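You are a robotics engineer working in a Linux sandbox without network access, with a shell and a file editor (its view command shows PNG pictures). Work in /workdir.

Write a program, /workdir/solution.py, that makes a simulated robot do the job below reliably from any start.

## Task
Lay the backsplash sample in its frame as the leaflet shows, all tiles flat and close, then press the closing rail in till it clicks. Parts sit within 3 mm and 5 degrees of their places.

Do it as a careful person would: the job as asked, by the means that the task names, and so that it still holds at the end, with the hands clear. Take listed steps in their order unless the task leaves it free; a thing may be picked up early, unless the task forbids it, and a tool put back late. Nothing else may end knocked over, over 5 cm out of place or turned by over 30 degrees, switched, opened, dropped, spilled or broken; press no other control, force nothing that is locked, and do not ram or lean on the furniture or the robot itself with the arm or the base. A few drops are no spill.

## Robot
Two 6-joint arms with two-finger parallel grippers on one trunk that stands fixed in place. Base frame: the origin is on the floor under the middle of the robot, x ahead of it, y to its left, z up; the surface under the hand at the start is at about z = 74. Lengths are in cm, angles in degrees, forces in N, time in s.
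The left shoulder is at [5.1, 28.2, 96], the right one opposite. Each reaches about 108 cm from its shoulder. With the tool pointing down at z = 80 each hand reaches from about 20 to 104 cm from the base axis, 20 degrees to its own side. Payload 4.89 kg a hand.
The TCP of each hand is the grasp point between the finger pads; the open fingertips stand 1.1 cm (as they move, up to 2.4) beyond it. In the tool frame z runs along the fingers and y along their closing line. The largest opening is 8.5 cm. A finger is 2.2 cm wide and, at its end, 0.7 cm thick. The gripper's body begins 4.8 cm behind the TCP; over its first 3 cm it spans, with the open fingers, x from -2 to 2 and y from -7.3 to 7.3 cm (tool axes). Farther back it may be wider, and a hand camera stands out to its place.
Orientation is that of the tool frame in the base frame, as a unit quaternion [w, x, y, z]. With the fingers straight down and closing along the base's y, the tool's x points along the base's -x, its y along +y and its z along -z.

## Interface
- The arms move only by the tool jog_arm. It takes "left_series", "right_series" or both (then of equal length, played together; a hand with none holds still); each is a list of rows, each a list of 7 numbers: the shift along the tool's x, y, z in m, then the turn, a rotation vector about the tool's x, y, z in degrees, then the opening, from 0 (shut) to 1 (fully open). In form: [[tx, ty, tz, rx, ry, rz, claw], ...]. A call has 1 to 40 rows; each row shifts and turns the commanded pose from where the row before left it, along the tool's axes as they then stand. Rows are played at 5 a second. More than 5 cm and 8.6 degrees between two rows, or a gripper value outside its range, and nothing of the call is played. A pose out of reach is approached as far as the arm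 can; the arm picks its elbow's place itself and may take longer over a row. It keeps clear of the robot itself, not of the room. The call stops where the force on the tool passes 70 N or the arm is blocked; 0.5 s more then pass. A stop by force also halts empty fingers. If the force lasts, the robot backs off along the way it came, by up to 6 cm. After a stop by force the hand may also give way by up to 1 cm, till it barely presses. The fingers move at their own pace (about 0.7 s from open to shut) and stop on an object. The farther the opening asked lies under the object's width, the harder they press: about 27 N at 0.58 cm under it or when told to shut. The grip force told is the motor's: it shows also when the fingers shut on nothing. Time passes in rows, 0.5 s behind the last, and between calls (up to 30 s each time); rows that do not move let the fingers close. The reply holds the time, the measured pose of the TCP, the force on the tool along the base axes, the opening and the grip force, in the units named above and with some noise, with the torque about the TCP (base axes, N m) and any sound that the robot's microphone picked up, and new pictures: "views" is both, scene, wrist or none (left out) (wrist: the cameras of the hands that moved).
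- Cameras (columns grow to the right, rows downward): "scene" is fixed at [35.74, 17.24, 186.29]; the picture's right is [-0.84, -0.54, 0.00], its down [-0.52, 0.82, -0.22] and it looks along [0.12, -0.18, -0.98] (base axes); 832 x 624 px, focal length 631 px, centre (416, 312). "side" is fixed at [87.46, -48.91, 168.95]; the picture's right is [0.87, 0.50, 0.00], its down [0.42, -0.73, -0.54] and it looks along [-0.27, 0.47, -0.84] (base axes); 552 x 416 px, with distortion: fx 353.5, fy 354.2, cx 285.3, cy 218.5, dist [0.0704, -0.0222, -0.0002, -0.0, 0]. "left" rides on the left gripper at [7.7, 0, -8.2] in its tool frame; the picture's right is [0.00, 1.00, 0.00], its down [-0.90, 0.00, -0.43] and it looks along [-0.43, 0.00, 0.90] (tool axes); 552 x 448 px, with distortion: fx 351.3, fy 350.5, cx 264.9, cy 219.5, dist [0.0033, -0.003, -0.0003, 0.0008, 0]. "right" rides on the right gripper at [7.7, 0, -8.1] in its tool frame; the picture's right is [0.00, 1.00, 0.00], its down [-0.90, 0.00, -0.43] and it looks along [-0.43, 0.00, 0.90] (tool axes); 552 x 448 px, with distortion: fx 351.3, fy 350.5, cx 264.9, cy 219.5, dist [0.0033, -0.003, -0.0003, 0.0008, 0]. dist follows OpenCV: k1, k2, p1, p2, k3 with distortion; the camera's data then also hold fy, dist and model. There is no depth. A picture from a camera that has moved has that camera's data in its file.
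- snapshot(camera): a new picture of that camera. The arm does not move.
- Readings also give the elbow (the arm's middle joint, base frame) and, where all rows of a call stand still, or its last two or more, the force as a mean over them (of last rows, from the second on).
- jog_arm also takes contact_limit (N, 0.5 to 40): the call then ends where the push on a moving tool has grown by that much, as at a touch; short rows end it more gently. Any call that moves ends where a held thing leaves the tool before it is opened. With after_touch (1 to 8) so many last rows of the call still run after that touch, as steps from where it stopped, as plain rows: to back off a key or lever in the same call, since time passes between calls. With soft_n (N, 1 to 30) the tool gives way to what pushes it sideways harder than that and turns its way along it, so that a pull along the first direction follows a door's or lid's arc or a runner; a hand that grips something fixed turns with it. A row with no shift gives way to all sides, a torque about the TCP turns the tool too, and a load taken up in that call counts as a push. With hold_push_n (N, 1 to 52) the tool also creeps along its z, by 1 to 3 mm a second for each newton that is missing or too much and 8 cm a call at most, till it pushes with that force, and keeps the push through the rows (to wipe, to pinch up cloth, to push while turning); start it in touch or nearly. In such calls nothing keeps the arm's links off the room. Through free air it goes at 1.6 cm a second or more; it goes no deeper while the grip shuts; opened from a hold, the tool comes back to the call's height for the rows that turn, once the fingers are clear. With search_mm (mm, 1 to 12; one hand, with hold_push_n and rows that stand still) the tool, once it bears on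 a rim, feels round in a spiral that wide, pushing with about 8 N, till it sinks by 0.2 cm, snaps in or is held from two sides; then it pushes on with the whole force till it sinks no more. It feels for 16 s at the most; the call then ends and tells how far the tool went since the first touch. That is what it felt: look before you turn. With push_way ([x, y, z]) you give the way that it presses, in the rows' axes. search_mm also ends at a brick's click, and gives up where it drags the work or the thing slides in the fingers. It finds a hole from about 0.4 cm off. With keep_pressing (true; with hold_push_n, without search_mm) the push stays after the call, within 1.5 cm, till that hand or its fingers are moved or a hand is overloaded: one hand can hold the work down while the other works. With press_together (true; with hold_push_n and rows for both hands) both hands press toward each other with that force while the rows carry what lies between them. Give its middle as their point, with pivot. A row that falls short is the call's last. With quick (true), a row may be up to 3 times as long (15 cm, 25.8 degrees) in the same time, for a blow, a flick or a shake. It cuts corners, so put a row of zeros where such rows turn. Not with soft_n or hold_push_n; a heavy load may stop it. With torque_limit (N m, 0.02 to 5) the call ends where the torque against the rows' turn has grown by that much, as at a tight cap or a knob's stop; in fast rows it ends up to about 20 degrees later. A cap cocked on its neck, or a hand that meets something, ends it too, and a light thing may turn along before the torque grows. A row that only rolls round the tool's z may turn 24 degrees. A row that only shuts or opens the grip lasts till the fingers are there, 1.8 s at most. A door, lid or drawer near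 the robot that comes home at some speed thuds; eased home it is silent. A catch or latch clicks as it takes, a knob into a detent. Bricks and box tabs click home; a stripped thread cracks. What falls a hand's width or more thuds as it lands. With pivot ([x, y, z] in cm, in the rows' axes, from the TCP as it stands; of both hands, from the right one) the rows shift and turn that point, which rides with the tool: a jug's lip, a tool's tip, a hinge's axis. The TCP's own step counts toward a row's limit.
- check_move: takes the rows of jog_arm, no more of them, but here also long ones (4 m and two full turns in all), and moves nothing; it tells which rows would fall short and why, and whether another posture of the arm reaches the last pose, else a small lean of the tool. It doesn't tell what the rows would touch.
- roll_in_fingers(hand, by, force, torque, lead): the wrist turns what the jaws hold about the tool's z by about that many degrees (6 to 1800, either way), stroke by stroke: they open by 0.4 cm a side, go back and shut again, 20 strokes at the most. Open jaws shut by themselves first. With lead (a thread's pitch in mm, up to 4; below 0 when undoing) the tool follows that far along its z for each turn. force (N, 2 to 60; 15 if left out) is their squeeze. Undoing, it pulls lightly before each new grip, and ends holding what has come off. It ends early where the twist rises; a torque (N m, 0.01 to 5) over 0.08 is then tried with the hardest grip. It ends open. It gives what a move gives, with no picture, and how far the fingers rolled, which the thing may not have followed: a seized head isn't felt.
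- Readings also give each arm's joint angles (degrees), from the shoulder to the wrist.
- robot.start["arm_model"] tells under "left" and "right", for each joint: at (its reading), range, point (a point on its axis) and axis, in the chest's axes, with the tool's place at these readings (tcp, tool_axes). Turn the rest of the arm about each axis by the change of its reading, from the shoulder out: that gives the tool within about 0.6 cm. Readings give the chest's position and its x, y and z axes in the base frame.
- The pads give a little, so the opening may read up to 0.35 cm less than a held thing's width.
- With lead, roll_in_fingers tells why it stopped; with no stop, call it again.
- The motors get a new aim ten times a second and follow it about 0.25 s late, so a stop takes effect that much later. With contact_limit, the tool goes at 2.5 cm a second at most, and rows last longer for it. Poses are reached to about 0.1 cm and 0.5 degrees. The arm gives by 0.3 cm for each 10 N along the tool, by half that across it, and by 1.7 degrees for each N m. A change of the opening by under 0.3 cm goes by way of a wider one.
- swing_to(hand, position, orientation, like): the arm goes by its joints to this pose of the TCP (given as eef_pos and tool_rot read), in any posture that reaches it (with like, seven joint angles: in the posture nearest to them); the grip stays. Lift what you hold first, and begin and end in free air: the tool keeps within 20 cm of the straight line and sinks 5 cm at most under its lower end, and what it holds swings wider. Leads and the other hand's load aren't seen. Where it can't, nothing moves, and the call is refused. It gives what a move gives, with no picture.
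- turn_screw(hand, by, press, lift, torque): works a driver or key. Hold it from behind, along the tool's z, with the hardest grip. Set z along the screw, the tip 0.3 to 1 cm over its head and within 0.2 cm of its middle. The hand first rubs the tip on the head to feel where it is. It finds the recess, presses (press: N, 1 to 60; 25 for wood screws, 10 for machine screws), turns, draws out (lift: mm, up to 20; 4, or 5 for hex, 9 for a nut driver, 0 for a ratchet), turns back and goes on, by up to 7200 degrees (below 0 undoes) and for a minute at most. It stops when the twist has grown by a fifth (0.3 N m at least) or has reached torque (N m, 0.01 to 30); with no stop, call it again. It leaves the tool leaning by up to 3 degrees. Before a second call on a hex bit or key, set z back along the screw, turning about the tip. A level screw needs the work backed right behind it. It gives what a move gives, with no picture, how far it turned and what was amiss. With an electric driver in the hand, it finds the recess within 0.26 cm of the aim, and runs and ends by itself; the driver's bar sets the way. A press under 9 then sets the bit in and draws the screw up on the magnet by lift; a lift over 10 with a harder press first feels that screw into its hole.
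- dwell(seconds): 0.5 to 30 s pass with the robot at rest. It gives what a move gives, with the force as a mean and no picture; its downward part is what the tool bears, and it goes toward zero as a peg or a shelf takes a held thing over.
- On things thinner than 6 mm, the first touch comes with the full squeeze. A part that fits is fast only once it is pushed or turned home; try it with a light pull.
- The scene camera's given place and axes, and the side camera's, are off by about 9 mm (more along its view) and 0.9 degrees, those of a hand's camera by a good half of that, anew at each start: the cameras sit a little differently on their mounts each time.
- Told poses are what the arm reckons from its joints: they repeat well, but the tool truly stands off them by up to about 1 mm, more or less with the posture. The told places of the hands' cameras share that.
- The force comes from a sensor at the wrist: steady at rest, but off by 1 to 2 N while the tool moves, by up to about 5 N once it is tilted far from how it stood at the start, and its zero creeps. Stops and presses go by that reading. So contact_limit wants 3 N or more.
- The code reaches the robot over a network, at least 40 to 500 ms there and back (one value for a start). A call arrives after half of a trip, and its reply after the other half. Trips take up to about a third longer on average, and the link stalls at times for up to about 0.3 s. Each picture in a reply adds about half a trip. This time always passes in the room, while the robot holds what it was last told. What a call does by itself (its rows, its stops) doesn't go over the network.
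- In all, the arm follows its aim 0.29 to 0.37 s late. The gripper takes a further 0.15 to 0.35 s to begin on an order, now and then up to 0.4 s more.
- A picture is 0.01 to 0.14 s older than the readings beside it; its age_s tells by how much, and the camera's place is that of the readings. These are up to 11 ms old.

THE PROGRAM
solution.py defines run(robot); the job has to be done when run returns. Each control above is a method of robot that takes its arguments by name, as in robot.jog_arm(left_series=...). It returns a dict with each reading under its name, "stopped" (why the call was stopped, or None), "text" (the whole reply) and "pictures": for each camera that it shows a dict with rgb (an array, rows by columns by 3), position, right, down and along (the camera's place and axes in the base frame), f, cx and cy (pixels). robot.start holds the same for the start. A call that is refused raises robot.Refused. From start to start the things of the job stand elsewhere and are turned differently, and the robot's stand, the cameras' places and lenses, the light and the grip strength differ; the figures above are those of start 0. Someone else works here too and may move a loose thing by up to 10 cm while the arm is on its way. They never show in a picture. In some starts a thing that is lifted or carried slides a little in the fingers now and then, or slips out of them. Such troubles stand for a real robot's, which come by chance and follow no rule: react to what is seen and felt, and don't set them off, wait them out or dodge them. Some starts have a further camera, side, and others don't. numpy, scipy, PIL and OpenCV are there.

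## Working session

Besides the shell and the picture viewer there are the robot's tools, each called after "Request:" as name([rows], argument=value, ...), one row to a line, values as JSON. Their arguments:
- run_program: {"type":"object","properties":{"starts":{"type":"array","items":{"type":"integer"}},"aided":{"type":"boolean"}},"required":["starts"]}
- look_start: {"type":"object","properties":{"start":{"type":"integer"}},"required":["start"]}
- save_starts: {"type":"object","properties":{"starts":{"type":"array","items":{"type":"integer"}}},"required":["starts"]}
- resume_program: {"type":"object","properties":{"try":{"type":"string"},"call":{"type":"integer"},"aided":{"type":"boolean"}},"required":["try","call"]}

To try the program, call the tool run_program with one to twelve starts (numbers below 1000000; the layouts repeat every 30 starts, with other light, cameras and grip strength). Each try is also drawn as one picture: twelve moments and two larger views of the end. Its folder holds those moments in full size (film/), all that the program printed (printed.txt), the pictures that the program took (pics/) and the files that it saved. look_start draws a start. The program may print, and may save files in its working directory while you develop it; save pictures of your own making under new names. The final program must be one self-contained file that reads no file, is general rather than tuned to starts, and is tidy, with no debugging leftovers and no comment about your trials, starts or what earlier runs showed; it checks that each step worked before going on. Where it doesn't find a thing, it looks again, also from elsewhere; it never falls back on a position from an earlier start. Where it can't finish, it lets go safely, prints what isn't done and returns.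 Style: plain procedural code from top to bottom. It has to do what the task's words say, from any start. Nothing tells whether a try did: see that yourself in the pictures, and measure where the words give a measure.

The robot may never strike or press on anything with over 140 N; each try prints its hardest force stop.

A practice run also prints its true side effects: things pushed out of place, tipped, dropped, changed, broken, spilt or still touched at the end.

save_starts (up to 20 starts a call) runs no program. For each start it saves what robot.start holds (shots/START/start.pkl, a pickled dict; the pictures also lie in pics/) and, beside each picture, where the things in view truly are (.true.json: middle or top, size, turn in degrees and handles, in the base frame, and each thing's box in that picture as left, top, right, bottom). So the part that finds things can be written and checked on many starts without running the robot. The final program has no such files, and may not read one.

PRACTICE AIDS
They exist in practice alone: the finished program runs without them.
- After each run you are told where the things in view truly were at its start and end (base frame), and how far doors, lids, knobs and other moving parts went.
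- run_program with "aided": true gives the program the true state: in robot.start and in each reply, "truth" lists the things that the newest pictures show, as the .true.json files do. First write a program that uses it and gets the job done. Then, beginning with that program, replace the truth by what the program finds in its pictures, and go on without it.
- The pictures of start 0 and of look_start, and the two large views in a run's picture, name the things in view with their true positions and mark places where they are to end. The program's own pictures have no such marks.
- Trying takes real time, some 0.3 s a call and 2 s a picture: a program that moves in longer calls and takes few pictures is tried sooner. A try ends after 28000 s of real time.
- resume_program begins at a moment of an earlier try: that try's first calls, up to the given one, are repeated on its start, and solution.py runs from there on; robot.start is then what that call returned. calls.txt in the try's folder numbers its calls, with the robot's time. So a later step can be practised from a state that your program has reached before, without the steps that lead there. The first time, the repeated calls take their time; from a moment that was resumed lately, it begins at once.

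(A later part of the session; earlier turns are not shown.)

```bash
cd /workdir && cat src/a_geometry.py src/b_vision.py
```

```text
"""Lay the backsplash sample in its frame and press the closing rail in.

Lengths are in cm, angles in degrees, forces in N. A pose is a 4x4 matrix. The frame's own axes are u (to the
right as the leaflet draws it) and v (toward the label). A part's own origin is the middle of its underside.
"""
from types import SimpleNamespace

import cv2
import numpy as np
from scipy import ndimage
from scipy.spatial.transform import Rotation

HANDS = ("left", "right")
TABLE = 74.0

# The frame: board, header and two side walls, each a box given by its low and its high corner.
FLOOR, WALL_TOP, FIELD, WALL_END = 1.38, 2.7, 10.08, -10.04
FRAME = np.array([[(-12, -12.9, 0), (12, 12.9, FLOOR)],
                  [(-12, FIELD, FLOOR), (12, 12.9, WALL_TOP)],
                  [(-12, WALL_END, FLOOR), (-FIELD, FIELD, WALL_TOP)],
                  [(FIELD, WALL_END, FLOOR), (12, FIELD, WALL_TOP)]])

SIZE = {"stone": (9.96, 4.96, 1.2), "square": (4.96, 4.96, 1.2), "black": (12.96, 1.63, 1.2),
        "copper": (12.96, 1.63, 1.2), "amber": (6.96, 1.63, 1.2), "slate": (6.96, 1.63, 1.2),
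        "pearl": (6.96, 1.63, 1.2), "rail": (24, 2.8, 1.5)}

# Weights on log red, green and blue that make a part stand out brighter than the blue table and its shadows.
LIGHT, WARM, DARK = (1.2, 0, -0.2), (0.8, 0, -0.7), (0, 0, -1.0)
TINT = {"stone": LIGHT, "square": LIGHT, "slate": LIGHT, "pearl": LIGHT,
        "amber": WARM, "copper": WARM, "rail": WARM, "black": DARK}

# Each kind's log red over the table's, log red - green and log blue - red; and the edge score of a clear find.
COLOUR = {"stone": (0.66, 0.05, -0.2), "square": (0.7, 0.05, -0.2), "black": (-0.7, 0, 0.05),
          "copper": (0.2, 0.46, -0.72), "amber": (0.6, 0.24, -0.96), "slate": (0.4, -0.08, 0.15),
          "pearl": (0.86, -0.07, 0.12), "rail": (0.26, 0.16, -0.28)}
CLEAREST = {"stone": 0.9, "square": 0.9, "black": 0.7, "copper": 0.75, "amber": 0.85, "slate": 0.7, "pearl": 0.85,
            "rail": 0.5}
RAIL_FOOT = 1.5


# ---------------------------------------------------------------- poses

def make_pose(position=(0, 0, 0), turn=(0, 0, 0)):
    pose = np.eye(4)
    pose[:3, :3] = Rotation.from_rotvec(turn, degrees=True).as_matrix()
    pose[:3, 3] = position
    return pose


def flat_pose(x, y, z, yaw):
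    return make_pose((x, y, z), (0, 0, yaw))


def moved(pose, step):
    """The pose after a shift (step[:3]) and a turn (step[3:]) along its own axes."""
    return pose @ make_pose(step[:3], step[3:])


def shifted(pose, shift):
    """The pose after a shift along the base axes."""
    return make_pose(shift) @ pose


def step_between(a, b):
    local = np.linalg.inv(a) @ b
    return np.r_[local[:3, 3], Rotation.from_matrix(local[:3, :3]).as_rotvec(degrees=True)]


def apply(pose, points):
    return np.asarray(points, float) @ pose[:3, :3].T + pose[:3, 3]


def yaw_of(pose):
    return np.degrees(np.arctan2(-pose[0, 1], pose[1, 1]))


def wrap(angle, period=360):
    return (angle + period / 2) % period - period / 2


def tool_down(position, yaw, lean=0):
    """Fingers down. At yaw 0 the camera is on the robot's side; lean swings the fingertips away from it."""
    return flat_pose(*position, yaw) @ make_pose(turn=(0, 180 - lean, 0))


def tip_depth(opening):
    """How far the fingertips stand beyond the TCP."""
    return np.interp(opening, (0, 2.5, 3.85, 5.1, 5.9, 7.25, 8.5), (2.38, 2.37, 2.24, 2.04, 1.87, 1.52, 1.08))


def body_of(kind):
    length, width, height = SIZE[kind]
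    return np.array([[(-length / 2, -width / 2, 0), (length / 2, width / 2, height)]])


def corners(box):
    return np.array([(x, y, z) for x in box[:, 0] for y in box[:, 1] for z in box[:, 2]])


def distance_to(points, pose, box):
    """Level distance from points to a box's footprint; below zero inside it."""
    local = apply(np.linalg.inv(pose), points)[..., :2]
    out = np.maximum(box[0, :2] - local, local - box[1, :2])
    return np.linalg.norm(np.maximum(out, 0), axis=-1) + np.minimum(out.max(-1), 0)


# ---------------------------------------------------------------- pictures

def tool_pose(reading, hand):
    w, x, y, z = reading[hand + "_tool_rot"]
    return make_pose(reading[hand + "_eef_pos"], Rotation.from_quat((x, y, z, w)).as_rotvec(degrees=True))


def told_mount(reading, hand):
    picture = reading["pictures"][hand]
    axes = Rotation.from_matrix(np.array([picture[k] for k in ("right", "down", "along")]).T)
    return np.linalg.inv(tool_pose(reading, hand)) @ make_pose(picture["position"], axes.as_rotvec(degrees=True))


def make_view(reading, hand, mounts):
    """A hand camera's picture with all that is needed to measure in it. mounts is shared and refined later."""
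    picture = reading["pictures"][hand]
    log = np.log(cv2.GaussianBlur(np.asarray(picture["rgb"], np.float32), (0, 0), 0.7) + 12)
    return {"hand": hand, "mounts": mounts, "tool": tool_pose(reading, hand), "opening": reading[hand + "_width"],
            "log": log, "focal": (picture["f"], picture.get("fy", picture["f"])),
            "centre": (picture["cx"], picture["cy"]), "dist": picture.get("dist", np.zeros(5))}


def camera_of(view):
    return view["tool"] @ view["mounts"][view["hand"]]


def project(view, points, camera=None):
    camera = camera_of(view) if camera is None else camera
    local = (points - camera[:3, 3]) @ camera[:3, :3]
    ray = np.clip(local[..., :2] / np.maximum(local[..., 2:], 0.5), -2, 2)
    a, b = ray[..., 0], ray[..., 1]
    k1, k2, p1, p2, k3 = view["dist"]
    r = a * a + b * b
    gain = 1 + r * (k1 + r * (k2 + r * k3))
    bent = np.stack([a * gain + 2 * p1 * a * b + p2 * (r + 2 * a * a),
                     b * gain + 2 * p2 * a * b + p1 * (r + 2 * b * b)], -1)
    return bent * view["focal"] + view["centre"]


def sample(image, pixels):
    pixels = np.asarray(pixels, np.float32)
    sheet = pixels.reshape(-1, pixels.shape[-2], 2)
    return cv2.remap(image, sheet, None, cv2.INTER_LINEAR).reshape(pixels.shape[:-1] + image.shape[2:])


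def unhidden(view, margin=5):
    """1 where the picture shows the scene, 0 on the hand's own fingers and along the border."""
    half, tip = view["opening"] / 2, tip_depth(view["opening"])
    mask = np.zeros(view["log"].shape[:2], np.float32)
    mask[4:-4, 4:-4] = 1
    for side in (-1, 1):
        for box in ([(-1.1, half, tip - 3.8), (1.1, half + 0.7, tip)],
                    [(-0.8, half, tip - 3.5), (0.8, half + 1.4, tip - 0.7)],
                    [(-1.4, half, tip - 6.0), (1.4, half + 2.0, tip - 3.5)],
                    [(-1.4, half, tip - 6.5), (1.4, half + 4.5, tip - 4.0)]):
            outline = project(view, apply(view["tool"], corners(np.array(box)) * (1, side, 1)))
            outline = cv2.convexHull(np.round(outline).astype(np.int32))
            cv2.fillConvexPoly(mask, outline, 0)
            cv2.polylines(mask, [outline], True, 0, 2 * margin)
    return mask


# ---------------------------------------------------------------- fitting boxes to the edges in pictures

def blocked(eye, points, boxes):
    """Which points a box hides from the eye (all in the boxes' axes)."""
    way = points - eye + 1e-9
    hits = (boxes[:, :, None] + np.array([0.02, -0.02])[:, None, None] - eye) / way
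    enter, leave = hits.min(1).max(-1), hits.max(1).min(-1)
    return ((enter < leave) & (enter < 1) & (leave > 0)).any(0)


def outline_points(view, boxes, pose, others=(), margin=5, spacing=7):
    """Points on the visible outline of boxes: their place, outward normal in the picture, and edge number."""
    eye = camera_of(view)[:3, 3]
    local_eye = apply(np.linalg.inv(pose), eye)
    points, alongs, outs, numbers = [], [], [], []
    for index, box in enumerate(boxes):
        facing = np.array([local_eye < box[0], local_eye > box[1]])
        for axis in range(3):
            a, b = (axis + 1) % 3, (axis + 2) % 3
            for i, j in ((0, 0), (0, 1), (1, 0), (1, 1)):
                if facing[i, a] == facing[j, b]:
                    continue
                ends = box.copy()
                ends[:, a], ends[:, b] = box[i, a], box[j, b]
                count = int(np.linalg.norm(np.diff(project(view, apply(pose, ends)), axis=0)) / spacing)
                share = (np.arange(1, count) / max(count, 1))[:, None]
                points += list(ends[0] + share * (ends[1] - ends[0]))
                alongs += [np.eye(3)[axis]] * len(share)
                outs += [np.eye(3)[a] * (2 * i - 1) + np.eye(3)[b] * (2 * j - 1)] * len(share)
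                numbers += [12 * index + 4 * axis + 2 * i + j] * len(share)
    if not points:
        return np.zeros((0, 3)), np.zeros((0, 2)), np.zeros(0, int)
    points, numbers = np.array(points), np.array(numbers)
    world = apply(pose, points)
    pixels = project(view, world)
    along = project(view, apply(pose, points + 0.01 * np.array(alongs))) - pixels
    out = project(view, apply(pose, points + 0.01 * np.array(outs))) - pixels
    normals = along[:, ::-1] * (1, -1) / (np.linalg.norm(along, axis=1, keepdims=True) + 1e-12)
    normals *= np.sign((normals * out).sum(1, keepdims=True))
    seen = (sample(unhidden(view, margin), pixels) > 0.99) & ~blocked(local_eye, points, boxes)
    for other_boxes, other_pose in others:
        into = np.linalg.inv(other_pose)
        seen &= ~blocked(apply(into, eye), apply(into, world), other_boxes)
    return points[seen], normals[seen], numbers[seen]


def edge_profiles(view, pixels, normals, reach, tint):
    """Edge strength from -reach to reach px along each normal, in steps of half a pixel."""
    across = np.arange(-2 * reach - 2, 2 * reach + 3) / 2
    spots = pixels[:, None] + across[:, None] * normals[:, None]
    along = normals[:, None, ::-1] * (1, -1)
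    colours = np.mean([sample(view["log"], spots + k * along) for k in range(-3, 4)], 0)
    fall = (colours[:, :-4] - colours[:, 4:]) / 2
    strength = np.linalg.norm(fall, axis=2) / 1.5 if tint is None else np.maximum(fall @ tint, 0)
    return strength * sample(unhidden(view, 1), spots[:, 2:-2])


def nearest_edges(profiles, reach):
    """The offset of the best edge in each profile, and its strength (0 where there is none)."""
    offsets = np.arange(-2 * reach + 1, 2 * reach) / 2
    before, here, after = profiles[:, :-2], profiles[:, 1:-1], profiles[:, 2:]
    peaks = here * ((here >= before) & (here > after) & (here > 0.02))
    best = np.arange(len(here)), np.argmax(peaks * np.exp(-(offsets / reach) ** 2), 1)
    bend = np.minimum(before[best] - 2 * here[best] + after[best], -1e-6)
    return offsets[best[1]] + np.clip((before[best] - after[best]) / bend / 4, -0.25, 0.25), peaks[best]


def search_pose(views, boxes, pose, steps, others=(), tint=None, margin=5):
    """Of the poses that the given steps lead to, the one whose outline lies on the most edges."""
    score = np.zeros(len(steps))
    for view in views:
        points, normals, _ = outline_points(view, boxes, pose, others, margin, spacing=10)
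        if not len(points):
            continue
        pixels = project(view, apply(pose, points))
        rates = [((project(view, apply(moved(pose, 0.01 * e), points)) - pixels) * normals).sum(1) * 100
                 for e in np.eye(6)]
        offsets = steps @ np.array(rates)
        reach = int(np.abs(offsets).max()) + 2
        profiles = edge_profiles(view, pixels, normals, reach, tint)
        profiles = ndimage.gaussian_filter1d(profiles / (profiles + 0.08), 2, axis=1)
        score += profiles[np.arange(len(points)), np.round(2 * (offsets + reach)).astype(int)].sum(1)
    return moved(pose, steps[np.argmax(score)])


def step_grid(*spans):
    """All steps on a grid; each span is (axis, limit, pitch)."""
    values = [np.zeros(1)] * 6
    for axis, limit, pitch in spans:
        values[axis] = np.arange(-round(limit / pitch), round(limit / pitch) + 1) * pitch
    return np.stack(np.meshgrid(*values), -1).reshape(-1, 6)


def solve(marks, pose, slack, step, scale):
    """The step of the pose (first six) and of the camera mount (last six) that lays points on their marks."""
    def misfit(x):
        there = moved(pose, x[:6])
        return np.concatenate([((project(view, apply(there, points), moved(camera_of(view), x[6:])) - found)
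                                * normals).sum(1) for view, points, found, normals, _ in marks])

    free = np.flatnonzero(slack)
    weight = np.concatenate([mark[4] for mark in marks])
    step = step.copy()
    for _ in range(4):
        error = misfit(step)
        rates = np.array([(misfit(step + 1e-3 * np.eye(12)[k]) - error) * 1e3 for k in free])
        weighted = rates * weight / (1 + (error / scale) ** 2)
        prior = 1 / slack[free] ** 2
        step[free] -= np.linalg.solve(weighted @ rates.T + np.diag(prior), weighted @ error + prior * step[free])
    return step, misfit(step)


def fit_pose(views, boxes, pose, slack, reaches=(5, 3, 2, 2), others=(), tint=None, margin=5):
    """Refine a pose on the pictures' edges. slack tells how far each of its six axes may be off; with six more
    values the camera's mount is refined too. Returns the pose and, for each edge, how much of it was found."""
    slack = np.r_[slack, np.zeros(12 - len(slack))]
    step, support = np.zeros(12), {}
    for reach in reaches:
        now = moved(pose, step[:6])
        marks, numbers = [], []
        for view in views:
            points, normals, number = outline_points(view, boxes, now, others, margin)
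            if len(points):
                pixels = project(view, apply(now, points))
                offsets, strength = nearest_edges(edge_profiles(view, pixels, normals, reach + 1, tint), reach + 1)
                marks.append((view, points, pixels + offsets[:, None] * normals, normals, strength / (strength + 0.06)))
                numbers.append(number)
        if not marks:
            return pose, {}
        step, error = solve(marks, pose, slack, step, max(0.6, reach / 4))
        if slack[6:].any():
            mounts, hand = views[0]["mounts"], views[0]["hand"]
            mounts[hand], step[6:] = moved(mounts[hand], step[6:]), 0
        good = (np.abs(error) < 1.3) & (np.concatenate([mark[4] for mark in marks]) > 0.3)
        numbers = np.concatenate(numbers)
        support = {k: (good[numbers == k].sum(), (numbers == k).sum()) for k in np.unique(numbers)}
    return moved(pose, step[:6]), support


def share_found(support, edges=None):
    counts = np.array([(0, 0)] + [count for edge, count in support.items() if edges is None or edge in edges])
    return counts[:, 0].sum() / max(counts[:, 1].sum(), 4)


# ---------------------------------------------------------------- finding things on the table

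def table_grid(low, high, pitch):
    return np.stack(np.meshgrid(np.arange(low[0], high[0], pitch), np.arange(low[1], high[1], pitch),
                                indexing="ij"), -1)


def from_above(view, grid, z, margin=5):
    """The picture laid onto the level plane at height z, and how much each cell of it can be trusted."""
    points = np.concatenate([grid, np.full(grid.shape[:2] + (1,), z)], -1)
    pixels = project(view, points)
    ray = camera_of(view)[:3, 3] - points
    sharpness = (ray[..., 2] / (ray ** 2).sum(-1) * 46) ** 2 * (ray[..., 2] > 0.5 * np.linalg.norm(ray, axis=-1))
    return sample(view["log"], pixels), ((sample(unhidden(view, margin), pixels) > 0.99) * sharpness).astype("f")


def frame_guesses(views, grid):
    """Likely poses of the frame: where its U of brown walls matches best, in each quarter turn."""
    pitch = grid[1, 0, 0] - grid[0, 0, 0]
    total, trust = 0, 1e-3
    for view in views:
        colours, weight = from_above(view, grid, TABLE + WALL_TOP, 25)
        total, trust = total + weight * np.clip(colours[..., 0] - colours[..., 1], -0.2, 0.35), trust + weight
    redness = total / trust
    seen = (trust > 0.01).astype("f")
    around = cv2.GaussianBlur(redness * seen, (0, 0), 3 / pitch) / (cv2.GaussianBlur(seen, (0, 0), 3 / pitch) + 1e-3)
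    redness = (np.clip(redness - around, -0.12, 0.12) * seen).astype("f")
    patch = table_grid((-20, -20), (20.01, 20.01), pitch)
    patch = np.concatenate([patch, np.zeros(patch.shape[:2] + (1,))], -1)
    found = []
    for yaw in range(0, 360, 4):
        gap = np.min([distance_to(patch, flat_pose(0, 0, 0, yaw), box) for box in FRAME[1:]], 0)
        wall, beside = gap < 0.1, (gap > 0.6) & (gap < 2.5)
        match = cv2.filter2D(redness, -1, (wall / wall.sum() - beside / beside.sum()).astype("f"),
                             borderType=cv2.BORDER_CONSTANT)
        found.append((match.max(), yaw, grid[np.unravel_index(match.argmax(), match.shape)]))
    guesses = []
    for match, yaw, place in sorted(found, key=lambda item: -item[0]):
        if all(abs(wrap(yaw - yaw_of(pose))) > 45 for pose in guesses):
            guesses.append(flat_pose(*place, TABLE, yaw))
    return guesses[:4]


def fit_frame_roughly(view, pose, others=()):
    """The frame in one picture from a camera whose mount may still be off."""
    pose = search_pose([view], FRAME, pose, step_grid((0, 2.5, 0.15), (1, 2.5, 0.15), (5, 4, 1)), others, margin=25)
    return fit_pose([view], FRAME, pose, (1, 1, 1, 0.3, 0.3, 2), (10, 7, 5, 3, 2), others, margin=25)


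def calibrate(views, pose):
    """Refine a hand camera's mount from pictures of the frame taken with the hand turned different ways."""
    marks = []
    points = np.vstack([corners(box) for box in FRAME[:2]])
    for view in views:
        seen, support = fit_frame_roughly(view, pose)
        for normal in np.eye(2):
            marks.append((view, points, project(view, apply(seen, points)), np.tile(normal, (len(points), 1)),
                          np.full(len(points), share_found(support) ** 4)))
    slack = np.array([2, 2, 0, 0, 0, 3, 0.6, 0.6, 0.6, 0.4, 0.4, 0.4])
    step, _ = solve(marks, pose, slack, np.zeros(12), 10)
    mounts, hand = views[0]["mounts"], views[0]["hand"]
    mounts[hand] = moved(mounts[hand], step[6:])
    return fit_pose(views, FRAME, moved(pose, step[:6]), slack, (8, 5, 4, 3, 2, 2), margin=8)


def edge_maps(views, grid, heights):
    """For each picture: the colour gradients at a part's foot and at its top, their trust, and the way to the eye."""
    pitch = grid[1, 0, 0] - grid[0, 0, 0]
    maps = []
    for view in views:
        (foot, weight), (top, top_weight) = (from_above(view, grid, z) for z in heights)
        weight = cv2.erode(np.minimum(weight, top_weight), np.ones((5, 5)))
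        slopes = [np.stack(np.gradient(cv2.GaussianBlur(colours, (0, 0), 0.18 / pitch), pitch, axis=(0, 1)), -1)
                  for colours in (foot, top)]
        maps.append((slopes[0], slopes[1], weight, (camera_of(view)[:2, 3] - grid).astype("f")))
    return maps


def outline_guesses(views, grid, kinds, foot=TABLE, count=12):
    """For each kind, the places where four edges of its size and contrast close a rectangle: (score, pose)."""
    pitch = grid[1, 0, 0] - grid[0, 0, 0]
    maps = edge_maps(views, grid, (foot, foot + SIZE[kinds[0]][2]))
    trust = sum(weight for _, _, weight, _ in maps) + 0.02
    tints = sorted({TINT[kind] for kind in kinds})
    maps = [[np.einsum("xyck,tc->xytk", slope, np.float32(tints)) * (weight / trust)[..., None, None]
             for slope in (low, high)] + [eye] for low, high, weight, eye in maps]
    side = int(np.hypot(*grid.shape[:2])) + 2
    best = {kind: np.zeros(grid.shape[:2] + (2,), "f") for kind in kinds}
    for yaw in range(0, 180, 3):
        turn = cv2.getRotationMatrix2D(((grid.shape[1] - 1) / 2, (grid.shape[0] - 1) / 2), -yaw, 1)
        turn[:, 2] += (side - grid.shape[1]) / 2, (side - grid.shape[0]) / 2
        falls = []
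        for angle in np.radians(yaw + np.array([0, 90, 180, 270])):
            normal = np.float32([np.cos(angle), np.sin(angle)])
            slope = sum(np.where((eye @ normal > 0)[..., None, None], low, high) for low, high, eye in maps)
            fall = -(slope[..., 0] * normal[0] + slope[..., 1] * normal[1])
            falls.append(cv2.warpAffine(np.tanh(fall / 0.7), turn, (side, side)).reshape(side, side, -1))
        for kind in kinds:
            length, width = np.array(SIZE[kind][:2]) / pitch
            sides = []
            for k, fall in enumerate(falls):
                span, away = (width, length / 2) if k % 2 == 0 else (length, width / 2)
                box = (int(span * 0.85) | 1, 1)[::1 if k % 2 == 0 else -1]
                shift = np.float32([(1, 0, away * (0, 1, 0, -1)[k]), (0, 1, away * (1, 0, -1, 0)[k])])
                line = cv2.blur(fall[..., tints.index(TINT[kind])], box)
                sides.append(cv2.warpAffine(line, shift, (side, side), flags=cv2.INTER_LINEAR | cv2.WARP_INVERSE_MAP))
            score = cv2.warpAffine(0.6 * np.mean(sides, 0) + 0.4 * np.min(sides, 0), turn, grid.shape[1::-1],
                                   flags=cv2.INTER_LINEAR | cv2.WARP_INVERSE_MAP)
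            better = score > best[kind][..., 0]
            best[kind][better] = np.stack([score[better], np.full(better.sum(), yaw)], -1)
    guesses = {}
    for kind, table in best.items():
        peaks = (table[..., 0] == ndimage.maximum_filter(table[..., 0], int(2.5 / pitch))) & (table[..., 0] > 0.2)
        order = np.argsort(-table[peaks][:, 0])[:count]
        guesses[kind] = [(score, flat_pose(*place, foot, yaw))
                         for (score, yaw), place in zip(table[peaks][order], grid[peaks][order])]
    return guesses
```

```bash
cd /workdir && cat src/c_arms.py src/d_finding.py
```

```text
# ---------------------------------------------------------------- moving the arms

ARM_BASE, ARM_OFFSET, WRIST_LINK, HAND_LENGTH = (6, 42, 96), 13.4, 10.0, 24.2
ARM_NEAREST, ARM_FARTHEST, ROLL_LIMIT = 15, 80.6, 170
FULL_OPENING = 8.5
HAND_HULL = np.array([(x, y, z) for x, y, z in [(0, 3, 2), (2, 7.3, -4.8), (-2, 7.3, -4.8), (10.5, 3, -8),
                                                (-4, 3, -12), (5, 4, -20), (-5, 4, -20)] for y in (y, -y)])
TALLEST = 28
MAP_LOW, MAP_HIGH = (24, -60), (108, 60)


def side_of(hand):
    return 1 if hand == "left" else -1


def posture(hand, pose):
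    """For a tool pose: the distance from shoulder to wrist, the arm's azimuth and the roll of the wrist."""
    side = side_of(hand)
    wrist = pose[:3, 3] - HAND_LENGTH * pose[:3, 2] - np.multiply(ARM_BASE, (1, side, 1))
    azimuth = np.arctan2(wrist[1], wrist[0]) + side * np.arcsin(min(ARM_OFFSET / np.hypot(*wrist[:2]), 1))
    normal = np.array([-np.sin(azimuth), np.cos(azimuth), 0])
    link = np.cross(pose[:3, 2], normal)
    link /= np.linalg.norm(link)
    stretch = np.linalg.norm(wrist + side * ARM_OFFSET * normal - WRIST_LINK * link)
    return stretch, np.degrees(azimuth), np.degrees(np.arctan2(-link @ pose[:3, 1], -link @ pose[:3, 0]))


def reachable(hand, *poses):
    return all(ARM_NEAREST < stretch < ARM_FARTHEST and abs(roll) < ROLL_LIMIT
               for stretch, _, roll in (posture(hand, pose) for pose in poses))


def line(hand, start, goal, pace):
    """Poses on the straight way to goal, a row apart, turning the way round that the wrist allows."""
    turn = wrap(yaw_of(goal) - yaw_of(start))
    turn += 360 * round((sum(posture(hand, goal)[1:]) - sum(posture(hand, start)[1:]) - turn) / 360)
    tilt = step_between(flat_pose(0, 0, 0, turn) @ start, goal)[3:]
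    way = goal[:3, 3] - start[:3, 3]
    count = int(max(np.linalg.norm(way) / pace, (abs(turn) + np.linalg.norm(tilt)) / 8)) + 1
    poses = []
    for share in np.arange(1, count + 1) / count:
        poses.append(flat_pose(0, 0, 0, share * turn) @ start @ make_pose(turn=share * tilt))
        poses[-1][:3, 3] = start[:3, 3] + share * way
    return poses


def play(job, hand, poses, opening=None, **options):
    """Lead a hand through poses, one row each. Returns why it was stopped, or None."""
    if opening is not None:
        job.claw[hand] = float(np.clip(opening / FULL_OPENING, 0, 1))
    for first in range(0, len(poses), 40):
        part = [job.aim[hand]] + poses[first:first + 40]
        rows = [(step_between(a, b) / (100, 100, 100, 1, 1, 1)).tolist() + [job.claw[hand]]
                for a, b in zip(part, part[1:])]
        job.reading = job.robot.jog_arm(**{hand + "_series": rows}, views="none", **options)
        stopped, here, way = job.reading["stopped"], where(job, hand), (part[-1] - part[0])[:3, 3]
        job.aim[hand] = part[-1]
        if stopped and "row's line" in stopped:
            job.aim[hand] = shifted(part[-1], way * ((here - part[-1])[:3, 3] @ way) / max(way @ way, 1e-9))
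        elif stopped or np.linalg.norm((here - part[-1])[:3, 3]) > 0.6:
            job.aim[hand], stopped = here, stopped or "fell short"
        if stopped:
            return stopped
    return None


def where(job, hand):
    return tool_pose(job.reading, hand)


def move(job, hand, goal, pace=2.0, opening=None):
    return play(job, hand, line(hand, job.aim[hand], goal, pace), opening)


def feel(job, hand, goal, limit=4.0, pace=0.15, creep=0.0):
    """Go to goal but stop at a touch. The last creep cm go very slowly."""
    way = goal[:3, 3] - job.aim[hand][:3, 3]
    slow = shifted(goal, -way * min(creep / (np.linalg.norm(way) + 1e-9), 1))
    poses = line(hand, job.aim[hand], slow, pace) + (line(hand, slow, goal, 0.04) if creep else [])
    return play(job, hand, poses, contact_limit=limit)


def set_fingers(job, hand, opening):
    play(job, hand, [job.aim[hand]] * 4, opening)
    return job.reading[hand + "_width"]


def rise(job, hand, height, pace=1.5):
    return move(job, hand, shifted(job.aim[hand], (0, 0, height)), pace)


def look(job, hand):
    job.reading = job.robot.jog_arm(**{hand + "_series": [[0] * 6 + [job.claw[hand]]]}, views="wrist")
    return make_view(job.reading, hand, job.mounts)


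def crowding(job, poses):
    """How far the hand in these poses reaches over places where the table has not been seen clear."""
    if job.room is None:
        return 0.0
    points = np.vstack([apply(pose, HAND_HULL) for pose in poses])
    room = ndimage.map_coordinates(job.room, (points[:, :2] - MAP_LOW).T, order=1, mode="nearest")
    return float((np.clip(2 - room, 0, 12) ** 2 * (points[:, 2] < TABLE + TALLEST)).sum())


def travel(job, hand, goal, opening=None, pace=4.0):
    """Go to goal through free air: straight if that is clear, else by the least crowded detour."""
    start = job.aim[hand]
    best = line(hand, start, goal, pace)
    if crowding(job, best) > crowding(job, [start, goal]) + 10:
        ways = [best]
        for x in (40, 52, 64, 76):
            for y in np.linspace(start[1, 3], goal[1, 3], 3):
                for end in (start, goal):
                    via = shifted(end, (x - end[0, 3], y - end[1, 3], 0))
                    if reachable(hand, via):
                        ways.append(line(hand, start, via, pace) + line(hand, via, goal, pace))
        best = min(ways, key=lambda way: crowding(job, way) + len(way))
    stopped = play(job, hand, best, opening)
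    if stopped and "left the tool" not in stopped:
        print("The", hand, "hand was stopped on its way:", stopped)
    return stopped


def look_at(job, hand, point, distance, swing=0):
    """A picture with point in its clear part, from about that far, the hand turned by swing if it can."""
    options = []
    for turn in range(-180, 180, 45):
        for lean in (0, 15, -15, 30):
            tool = tool_down((0, 0, 0), yaw_of(job.aim[hand]) + turn, lean)
            tool = shifted(tool, point - apply(tool, (7.7 - 0.25 * distance, 0, distance - 8.2)))
            if reachable(hand, tool):
                options.append((crowding(job, [tool]) + abs(lean) + abs(wrap(turn - swing)) / 3, tool))
    if options:
        travel(job, hand, min(options, key=lambda option: option[0])[1], None if job.held else FULL_OPENING)
    return look(job, hand)


def park(job, hand):
    goal = tool_down((42, 46 * side_of(hand), TABLE + 36), 0)
    if np.linalg.norm(goal - job.aim[hand]) > 1:
        travel(job, hand, goal, FULL_OPENING)


def take_turn(job, hand):
    """Get the other hand out of the way."""
    park(job, HANDS[hand == "left"])


# ---------------------------------------------------------------- looking round

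SURVEY = (((46, 20), -12), ((66, 40), -8), ((74, 20), 0))


def survey(job, spots=SURVEY):
    """Pictures of the whole table from high up, by each hand on its side."""
    views = []
    for hand in HANDS:
        take_turn(job, hand)
        for (x, y), lean in spots:
            travel(job, hand, tool_down((x, y * side_of(hand), TABLE + 38), 0, lean), FULL_OPENING)
            views.append(look(job, hand))
    return views


def edges_found(views, pose, others=()):
    return sum(good for view in views for good, _ in fit_frame_roughly(view, pose, others)[1].values())


def find_frame(views):
    guesses = frame_guesses(views, table_grid(MAP_LOW, MAP_HIGH, 0.5))
    return max(guesses, key=lambda pose: edges_found(views, pose))


def calibrate_hand(job, hand, far_views):
    take_turn(job, hand)
    views = []
    for yaw, height, back in ((0, 26, 4), (90, 17, 1), (0, 17, 6), (-90, 17, 1)):
        yaw *= side_of(hand)
        goal = moved(tool_down(job.frame[:3, 3] + (0, 0, height), yaw), (back, 0, 0, 0, 0, 0))
        travel(job, hand, goal, FULL_OPENING)
        views.append(look(job, hand))
    pose, support = calibrate(views, job.frame)
    views += [view for view in far_views if view["hand"] == hand]
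    slack = (0.5, 0.5, 0, 0, 0, 1, 0.3, 0.3, 0.3, 0.3, 0.3, 0.3)
    job.frame, _ = fit_pose(views, FRAME, pose, slack, (5, 4, 3, 2, 2), margin=8)
    return share_found(support) > 0.6


def bare_table(views, grid):
    """The cells that some picture shows as bare table: blue, or grey where a shadow falls."""
    bare = np.zeros(grid.shape[:2], bool)
    for view in views:
        colours, weight = from_above(view, grid, TABLE)
        red, blueness = colours[..., 0], colours[..., 2] - colours[..., 0]
        seen = weight > 0
        if seen.any():
            typical = seen & (blueness >= np.percentile(blueness[seen], 70))
            blueness = blueness / max(np.median(blueness[typical]), 0.2)
            shaded = (red < np.median(red[typical]) + 0.2) & (blueness > -0.15)
            bare |= ndimage.binary_opening(seen & (shaded | (blueness > 0.5)), iterations=1)
    return bare


def map_room(job, views):
    """For each square cm, the distance to the nearest place where something tall may stand."""
    grid = table_grid(MAP_LOW, MAP_HIGH, 1.0)
    points = np.concatenate([grid, np.full(grid.shape[:2] + (1,), TABLE)], -1)
    clear = bare_table(views, grid)
    for boxes, pose in obstacles(job):
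        clear |= distance_to(points, pose, boxes[0]) < 2.5
    clear = ~ndimage.binary_opening(~ndimage.binary_opening(clear, iterations=2, border_value=1), iterations=1)
    job.room = ndimage.distance_transform_edt(clear) - ndimage.distance_transform_edt(~clear)


def colour_of(views, kind, pose):
    """A part's red brightness over its surroundings, its hue (red - green, blue - red), and how blotchy it is."""
    length, width, height = SIZE[kind]
    along, across = np.linspace(-1, 1, 9), np.linspace(-1, 1, 3)
    top = apply(pose, [(x * (length / 2 - 0.6), y * (width / 2 - 0.5), height) for x in along for y in across])
    found = []
    for view in views:
        mask, inside, around = unhidden(view), project(view, top), project(view, ring_round(kind, pose))
        inside, around = (pixels[sample(mask, pixels) > 0.99] for pixels in (inside, around))
        if len(inside) > 15 and len(around) > 8:
            colours = sample(view["log"], inside)
            red, green, blue = np.median(colours, 0)
            found.append((red - np.median(sample(view["log"], around)[:, 0]), red - green, blue - red,
                          colours[:, 0].std()))
    return np.median(found, 0) if found else np.full(4, 9.0)


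def ring_round(kind, pose):
    x, y = SIZE[kind][0] / 2, SIZE[kind][1] / 2
    return apply(pose, [(a * x, b * (y + 1.8), 0) for a in np.linspace(-1, 1, 8) for b in (-1, 1)]
                 + [(a * (x + 1.8), b * y, 0) for a in (-1, 1) for b in (-1, 0, 1)])


def colour_misfit(kind, colour):
    off = np.abs(colour - (*COLOUR[kind], 0)) - (0.12, 0.07, 0.15, 0.12)
    return np.maximum(off, 0) @ (0.7, 2.0, 1.2, 1.0)


def find_parts(job, views, wanted):
    """Where the wanted kinds of parts lie on the table, as far as the pictures show them."""
    grid = table_grid(MAP_LOW, MAP_HIGH, 0.25)
    bare = bare_table(views, table_grid(MAP_LOW, MAP_HIGH, 1.0)).astype("f")
    guesses = {}
    for kinds, foot in ((set(wanted) - {"rail"}, TABLE), (set(wanted) & {"rail"}, TABLE + RAIL_FOOT)):
        if kinds:
            guesses.update(outline_guesses(views, grid, sorted(kinds), foot))
    rated = []
    for kind in guesses:
        for score, pose in guesses[kind]:
            colour = colour_of(views, kind, pose)
            around = ndimage.map_coordinates(bare, (ring_round(kind, pose)[:, :2] - MAP_LOW).T, order=0).mean()
            score = score / CLEAREST[kind] - colour_misfit(kind, colour) - 0.8 * max(0.7 - around, 0)
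            rated.append(SimpleNamespace(kind=kind, pose=pose, score=score, brightness=colour[0]))
    parts = []
    for part in sorted(rated, key=lambda part: -part.score):
        spine = apply(part.pose, [(x * SIZE[part.kind][0], 0, 0) for x in (-0.3, 0, 0.3)])
        taken = [(FRAME[0], job.frame)] + [(body_of(other.kind)[0], other.pose) for other in parts]
        missing = wanted.count(part.kind) > sum(other.kind == part.kind for other in parts)
        if missing and part.score > 0.5 and all(distance_to(spine, pose, box).min() > 0.3 for box, pose in taken):
            parts.append(part)
    greys = sorted((part for part in parts if part.kind in ("slate", "pearl")), key=lambda part: part.brightness)
    if len(greys) == 2:
        greys[0].kind, greys[1].kind = "slate", "pearl"
    note("parts", *["%s(%.0f,%.0f)%.2f" % (p.kind, *p.pose[:2, 3], p.score) for p in parts], rated=rated, parts=parts, views=[v.get('call') for v in views], frame=job.frame)
    return parts
```

```bash
cd /workdir && cat src/e_tiles.py src/f_rail.py src/g_run.py dev_tail.py
```

```text
# ---------------------------------------------------------------- picking up

TIP_GAP = 0.2
LOOK_HEIGHT = 7.0
CARRY = WALL_TOP + 2.3


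def obstacles(job, but=None):
    """The frame and all known parts, as (boxes, pose)."""
    return ([(FRAME, job.frame)] + [(body_of(part.kind), job.frame @ part.pose) for part in job.laid]
            + [(body_of(part.kind), part.pose) for part in job.loose if part is not but])


def finger_room(things, tool, opening):
    """The least level distance from the fingers to things that stand as high as their tips."""
    tip = tip_depth(opening)
    points = apply(tool, [(x, side * (opening / 2 + out), tip - up) for x in (-1.1, 0, 1.1) for side in (-1, 1)
                          for out, up in ((0, 0), (0.7, 0), (1.3, 0.8))])
    gaps = [np.where(apply(np.linalg.inv(pose), points)[:, 2] < box[1, 2], distance_to(points, pose, box), 9).min()
            for boxes, pose in things for box in boxes]
    return min(gaps)


def grip_on(kind, turn=0, along=0, lean=0):
    """The tool's pose in a part's axes when it grips the part across its width."""
    _, width, top = SIZE[kind]
    tip = top - (0.8 if kind == "rail" else 1.0)
    height = tip + tip_depth(width) * np.cos(np.radians(lean)) + 1.1 * abs(np.sin(np.radians(lean)))
    back = (height - top + 0.5) * np.tan(np.radians(lean))
    return flat_pose(0, 0, 0, turn) @ tool_down((along - back, 0, height), 0, lean)


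def choose_grip(job, part, target):
    """The best hand, grip and opening for a part that is to go to target, or None."""
    length, width, _ = SIZE[part.kind]
    things = obstacles(job, part)
    delivers = {hand: posture(hand, tool_down(target[:3, 3] + (0, 0, 6), 0))[0] < ARM_FARTHEST for hand in HANDS}
    options = []
    for turn in range(0, 360, 90 if length == width else 180):
        for lean in (0, 12, -12, 24, -24):
            for along in (0, 0.2 * length, -0.2 * length):
                grip = grip_on(part.kind, turn, along, lean)
                tool = part.pose @ grip
                hands = [hand for hand in HANDS if reachable(hand, tool, moved(tool, (0, 0, -LOOK_HEIGHT, 0, 0, 0)))]
                gap = next((gap for gap in (2.0, 1.2, 0.6) if finger_room(things, tool, width + gap) > gap / 6), 0)
                for hand in hands if gap else ():
                    stretch, _, roll = posture(hand, tool)
                    cost = (crowding(job, [tool]) + 4 * abs(lean) + 15 * abs(along) - 20 * gap + abs(roll) / 20
                            + stretch / 2 - 60 * delivers[hand])
                    options.append((cost, hand, grip, width + gap))
    return min(options, key=lambda option: option[0])[1:] if options else None


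def refit_part(job, view, part):
    """The part's pose in a close picture, or None if it is not where it was."""
    body, others = body_of(part.kind), obstacles(job, part)
    steps = step_grid((0, 1.0, 0.1), (1, 1.0, 0.1), (5, 8, 1))
    pose = search_pose([view], body, part.pose, steps, others, TINT[part.kind])
    pose, support = fit_pose([view], body, pose, (0.5, 0.5, 0, 0, 0, 3), others=others, tint=TINT[part.kind])
    note("refit", part.kind, step_between(part.pose, pose)[[0, 1, 5]], colour_of([view], part.kind, pose), support=support, view=view, fits=[(body, pose)])
    return pose if share_found(support) > 0.45 else None


def holds(job, hand, kind):
    return -0.3 < job.reading[hand + "_width"] - SIZE[kind][1] < 0.2


def pick_up(job, part, target):
    """Grip a loose part and lift it. False if it was not there or the grip failed."""
    choice = choose_grip(job, part, target)
    if choice is None:
        return False
    hand, grip, opening = choice
    take_turn(job, hand)
    back = (5, 0, -19, 0, 0, 0) if part.kind == "rail" else (0, 0, -LOOK_HEIGHT, 0, 0, 0)
    if travel(job, hand, moved(part.pose @ grip, back), opening):
        return False
    pose = refit_part(job, look(job, hand), part)
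    if pose is None:
        return False
    part.pose = pose
    move(job, hand, moved(pose @ grip, (0, 0, -2.0, 0, 0, 0)))
    if not feel(job, hand, pose @ grip, 5.0, 0.3):
        set_fingers(job, hand, 0)
        note("gripped", part.kind, job.reading[hand + "_width"], job.reading[hand + "_grip_force"], step_between(pose @ grip, where(job, hand)))
        if holds(job, hand, part.kind):
            error = step_between(pose @ grip, where(job, hand)) * (1, 0, 1, 0, 1, 0)
            job.held = SimpleNamespace(kind=part.kind, hand=hand, pose=np.linalg.inv(moved(grip, error)))
            job.loose = [other for other in job.loose if other is not part]
            rise(job, hand, max(TABLE + CARRY - pose[2, 3], 2), 1.0)
            return True
        set_fingers(job, hand, opening)
    move(job, hand, moved(job.aim[hand], (0, 0, -LOOK_HEIGHT, 0, 0, 0)))
    return False


def held_pose(job):
    return where(job, job.held.hand) @ job.held.pose


def let_go(job, gap=0.55):
    hand = job.held.hand
    set_fingers(job, hand, SIZE[job.held.kind][1] + gap)
    job.held = None
    rise(job, hand, 2.0, 0.7)


# ---------------------------------------------------------------- laying tiles

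# The leaflet's rows from the label on, each from left to right.
PATTERN = (("stone", "stone"), ("black", "amber"), ("slate", "black"), ("copper", "pearl"),
           ("square", "stone", "square"), ("stone", "stone"))
JOINT = 0.035
BEHIND = 1.8


def places():
    """Each tile in laying order: its kind, its pose in the frame, and whether it closes its row."""
    result, v = [], FIELD
    for row in PATTERN:
        u, width = -FIELD, SIZE[row[0]][1]
        v -= JOINT + width
        for index, kind in enumerate(row):
            length, last = SIZE[kind][0], index == len(row) - 1
            middle = FIELD - length / 2 if last else u + length / 2
            result.append(SimpleNamespace(kind=kind, pose=flat_pose(middle, v + width / 2, FLOOR, 0), last=last))
            u += length
    return result


def refit_frame(job, view, others):
    """Follow the frame in a picture. False if it is not where it was."""
    pose = search_pose([view], FRAME, job.frame, step_grid((0, 0.5, 0.05), (1, 0.5, 0.05), (5, 1.5, 0.5)), others)
    pose, support = fit_pose([view], FRAME, pose, (0.1, 0.1, 0, 0, 0, 0.5), (4, 3, 2), others)
    note("frame", step_between(job.frame, pose)[[0, 1, 5]], support=support, view=view, fits=[(FRAME, pose)], others=others, before=job.frame)
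    if share_found(support) > 0.5:
        job.frame = pose
    return share_found(support) > 0.5


def refit_held(job, view):
    """Measure how the part sits in the fingers."""
    held, body = job.held, body_of(job.held.kind)
    pose = view["tool"] @ held.pose
    pose, support = fit_pose([view], body, pose, (0.1, 0.02, 0.05, 0.1, 0.5, 0.2), (4, 3, 2))
    note("held", held.kind, step_between(view["tool"] @ held.pose, pose), true_step(held.kind, view["tool"] @ held.pose), support=support, view=view, fits=[(body, view["tool"] @ held.pose)])
    return True


def set_in(job, place):
    """Put the held tile on the frame's floor, a finger's room behind its place and against the side it abuts.
    The tile that closes a wide row dips one end first and is levelled once that end touches the wall."""
    held, hand = job.held, job.held.hand
    length, width, _ = SIZE[held.kind]
    side = 1 if place.last else -1
    tight = place.last and width > BEHIND
    dip, height = (np.degrees(0.65 / length), WALL_TOP - FLOOR - 0.45) if tight else (0, 0.45)

    def tool_at(gap, height, dip, turn):
        end = shifted(place.pose, (side * (length / 2 - gap), -BEHIND, height)) @ make_pose(turn=(0, side * dip, 0))
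        return job.frame @ end @ flat_pose(-side * length / 2, 0, 0, turn) @ np.linalg.inv(held.pose)

    def facing(turn):
        return tool_at(0, 0, 0, turn)[:3, 0] @ job.frame[:3, 0] * side

    turns = [turn for turn in range(0, 360, 90 if length == width else 180)
             if abs(facing(turn)) > 0.7 and reachable(hand, tool_at(0.5, CARRY - FLOOR, dip, turn))]
    if not turns:
        return None
    turn = max(turns, key=facing)
    for attempt in range(3):
        travel(job, hand, tool_at(0.5, CARRY - FLOOR, 0, turn), pace=3.0)
        view = look(job, hand)
        if not holds(job, hand, held.kind) or not refit_held(job, view):
            return None
        if not refit_frame(job, view, obstacles(job)[1:] + [(body_of(held.kind), held_pose(job))]):
            return None
        move(job, hand, tool_at(0.5, WALL_TOP - FLOOR + 0.7, dip, turn), 0.7)
        if feel(job, hand, tool_at(0.5, height, dip, turn), 4.0, 0.2):
            note("early", step_between(tool_at(0, 0, 0, turn) @ held.pose, held_pose(job)))
            rise(job, hand, 2.0)
            continue
        touched = feel(job, hand, tool_at(-0.25, height, dip, turn), 3.5, 0.06)
        gap = 0.02 + side * (tool_at(0, height, dip, turn) - job.aim[hand])[:3, 3] @ job.frame[:3, 0]
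        note("nudged", gap, bool(touched), job.reading[hand + "_wrist_force"])
        stopped = tight and feel(job, hand, tool_at(gap, height - 0.1, 0, turn), 5.0, 0.06)
        if not stopped:
            feel(job, hand, tool_at(gap, -0.3, 0, turn), 4.0, 0.12)
        lying = np.linalg.inv(job.frame) @ held_pose(job)
        note("landed", lying[:3, 3] - place.pose[:3, 3], bool(stopped), bool(job.reading["stopped"]), job.reading[hand + "_wrist_force"])
        if lying[2, 3] < FLOOR + 0.3:
            let_go(job)
            return flat_pose(*lying[:2, 3], FLOOR, 0)
        rise(job, hand, 2.0)
    return None


def push_home(job, hand, place, lying):
    """Push a tile from behind, with the edges of both fingers, up to the row before it."""
    length, width, _ = SIZE[place.kind]
    opening = min(length - 3.8, 7.0)

    def tool_at(v, height, turn):
        return job.frame @ tool_down((lying[0, 3], v - width / 2 - 1.1, FLOOR + height + tip_depth(opening)), turn)

    start, end = lying[1, 3] - 0.5, place.pose[1, 3]
    turns = [turn for turn in (90, -90) if reachable(hand, tool_at(start, 2.2, turn), tool_at(end, 0, turn))]
    if not turns:
        return False
    turn = min(turns, key=lambda turn: crowding(job, [tool_at(start, 0, turn), tool_at(end, 0, turn)]) - turn / 90)
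    move(job, hand, tool_at(start, 2.2, turn), opening=opening)
    if not feel(job, hand, tool_at(start, 0.3, turn), 5.0, 0.3):
        for _ in range(3):
            short = (tool_at(end, 0.3, turn) - where(job, hand))[:3, 3] @ job.frame[:3, 1]
            note("push", short, bool(job.reading["stopped"]), job.reading[hand + "_wrist_force"])
            if short < 0.04 or feel(job, hand, shifted(job.aim[hand], short * job.frame[:3, 1]), 9.0, 0.2):
                break
        note("pushed", step_between(tool_at(end, 0.3, turn), where(job, hand)), bool(job.reading["stopped"]), job.reading[hand + "_wrist_force"])
        move(job, hand, shifted(job.aim[hand], -0.4 * job.frame[:3, 1]))
    rise(job, hand, 3.0)
    return True


def check_tile(job, hand, place):
    view = look_at(job, hand, apply(job.frame, place.pose[:3, 3] * (0.5, 0.6, 1)), 28)
    body = body_of(place.kind)
    refit_frame(job, view, obstacles(job)[1:] + [(body, job.frame @ place.pose)])
    pose, support = fit_pose([view], body, job.frame @ place.pose, (0.2, 0.2, 0, 0, 0, 2), (4, 3, 2), obstacles(job))
    note("check", place.kind, step_between(job.frame @ place.pose, pose)[[0, 1, 5]], true_step(place.kind, job.frame @ place.pose), support=support, view=view, fits=[(body, pose)], place=place, laid=list(job.laid), frame=job.frame)
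    return True


def lay_tile(job, place):
    for attempt in range(4):
        target = job.frame @ place.pose
        parts = [part for part in job.loose if part.kind == place.kind]
        if parts and pick_up(job, min(parts, key=lambda part: np.linalg.norm((part.pose - target)[:2, 3])), target):
            hand = job.held.hand
            lying = set_in(job, place)
            if lying is not None:
                push_home(job, hand, place, lying)
                check_tile(job, hand, place)
                job.laid.append(place)
                return True
            if holds(job, hand, place.kind):
                return False
            note("dropped", place.kind, where(job, hand)[:3, 3], job.reading["stopped"])
            job.held = None
        take_stock(job, survey(job))
    return False


def take_stock(job, views):
    wanted = [place.kind for place in places()[len(job.laid):]] + ["rail"]
    job.loose = find_parts(job, views, wanted)
    map_room(job, views)


# ---------------------------------------------------------------- the closing rail

RAIL_PLACE = flat_pose(0, -11.5, FLOOR, 0)


def fit_rail(job):
    parts = [part for part in job.loose if part.kind == "rail"]
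    if not parts or not pick_up(job, parts[0], job.frame @ RAIL_PLACE):
        return False
    held, hand = job.held, job.held.hand
    rise(job, hand, 1.0)

    def tool_at(height, turn):
        return job.frame @ shifted(RAIL_PLACE, (0, 0, height)) @ flat_pose(0, 0, 0, turn) @ np.linalg.inv(held.pose)

    turn = min((0, 180), key=lambda turn: abs(posture(hand, tool_at(4, turn))[2]))
    travel(job, hand, tool_at(4.5, turn), pace=3.0)
    view = look(job, hand)
    refit_held(job, view)
    refit_frame(job, view, obstacles(job)[1:] + [(body_of("rail"), held_pose(job))])
    move(job, hand, tool_at(2.0, turn), 0.7)
    feel(job, hand, tool_at(0.3, turn), 5.0, 0.1)
    note("rail landed", step_between(tool_at(0, turn) @ held.pose, held_pose(job)), job.reading["stopped"])
    look(job, hand)
    return True


# ---------------------------------------------------------------- the job

def run(robot):
    start = robot.start
    job = SimpleNamespace(robot=robot, reading=start, frame=None, room=None, held=None, loose=[], laid=[],
                          aim={hand: tool_pose(start, hand) for hand in HANDS},
                          claw={hand: 1.0 for hand in HANDS},
                          mounts={hand: told_mount(start, hand) for hand in HANDS})
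    for hand in HANDS:
        rise(job, hand, TABLE + 36 - job.aim[hand][2, 3], 4.0)
    views = survey(job)
    job.frame = find_frame(views)
    for hand in HANDS[::-1]:
        calibrate_hand(job, hand, views)
    take_stock(job, views)
    for place in places():
        if not lay_tile(job, place):
            print("Not done:", place.kind)
            return
    fit_rail(job)


# ================================================================ development wrapper
import pickle, traceback, time
np.set_printoptions(precision=2, suppress=True, linewidth=220)
DEV = SimpleNamespace(calls=[], notes=[], truth=[], job=None, t=0)
def kind_of(n):
    return {'stone tile': 'stone', 'square stone tile': 'square', 'closing rail': 'rail'}.get(n, n.split()[0] if 'strip' in n else n)
def note(*a, support=None, view=None, **k):
    s = '' if support is None else ' sup %.2f ' % share_found(support) + ' '.join('%d:%d/%d' % (e, g, n) for e, (g, n) in support.items())
    line_ = '#%d t%.0f ' % (len(DEV.calls), DEV.t) + ' '.join(str(np.round(x, 2)) if isinstance(x, (float, np.ndarray)) else str(x) for x in a) + s
    DEV.notes.append(dict(text=line_, call=None if view is None else view['call'], mounts=dict(DEV.job.mounts) if DEV.job else None, **k))
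class Spy:
    def __init__(s, robot): s.r = robot; s.start = robot.start; s.Refused = robot.Refused; s.keep('start', {}, robot.start)
    def keep(s, name, kw, r):
        DEV.t = r['t']
        DEV.calls.append(dict({k: v for k, v in r.items() if k != 'pictures'}, name=name, kw=kw, pictures={c: {k: v for k, v in p.items() if k != 'rgb'} for c, p in r['pictures'].items()}))
        for t in r.get('truth', []):
            if len(DEV.calls) < 40 and not any(o['name'] == t['name'] and np.hypot(*(np.array(o['centre']) - t['centre'])[:2]) < 1 for o in DEV.truth): DEV.truth.append(t)
        return r
    def __getattr__(s, name): return lambda **kw: s.keep(name, kw, getattr(s.r, name)(**kw))
_look = look
def look(job, hand):
    DEV.job = job; v = _look(job, hand); v['call'] = len(DEV.calls) - 1; return v
def true_step(kind, pose):
    T = [t for t in DEV.calls[-1].get('truth', []) if kind_of(t['name']) == kind]
    if not T: return ''
    c = apply(pose, (0, 0, SIZE[kind][2] / 2)); t = min(T, key=lambda t: np.linalg.norm(c - t['centre']))
    return 'true%s y%.1f tilt%s' % (np.round((t['centre'] - c) @ pose[:3, :3], 2), wrap(t['yaw'] - yaw_of(pose), 90), t['tilt'])
_run = run
def run(robot):
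    try: _run(Spy(robot))
    except Exception: print(traceback.format_exc()[-600:])
    finally:
        open('notes.txt', 'w').write('\n'.join(n['text'] for n in DEV.notes) + '\n')
        pickle.dump((DEV.calls, DEV.notes, DEV.truth), open('log.pkl', 'wb'))
```

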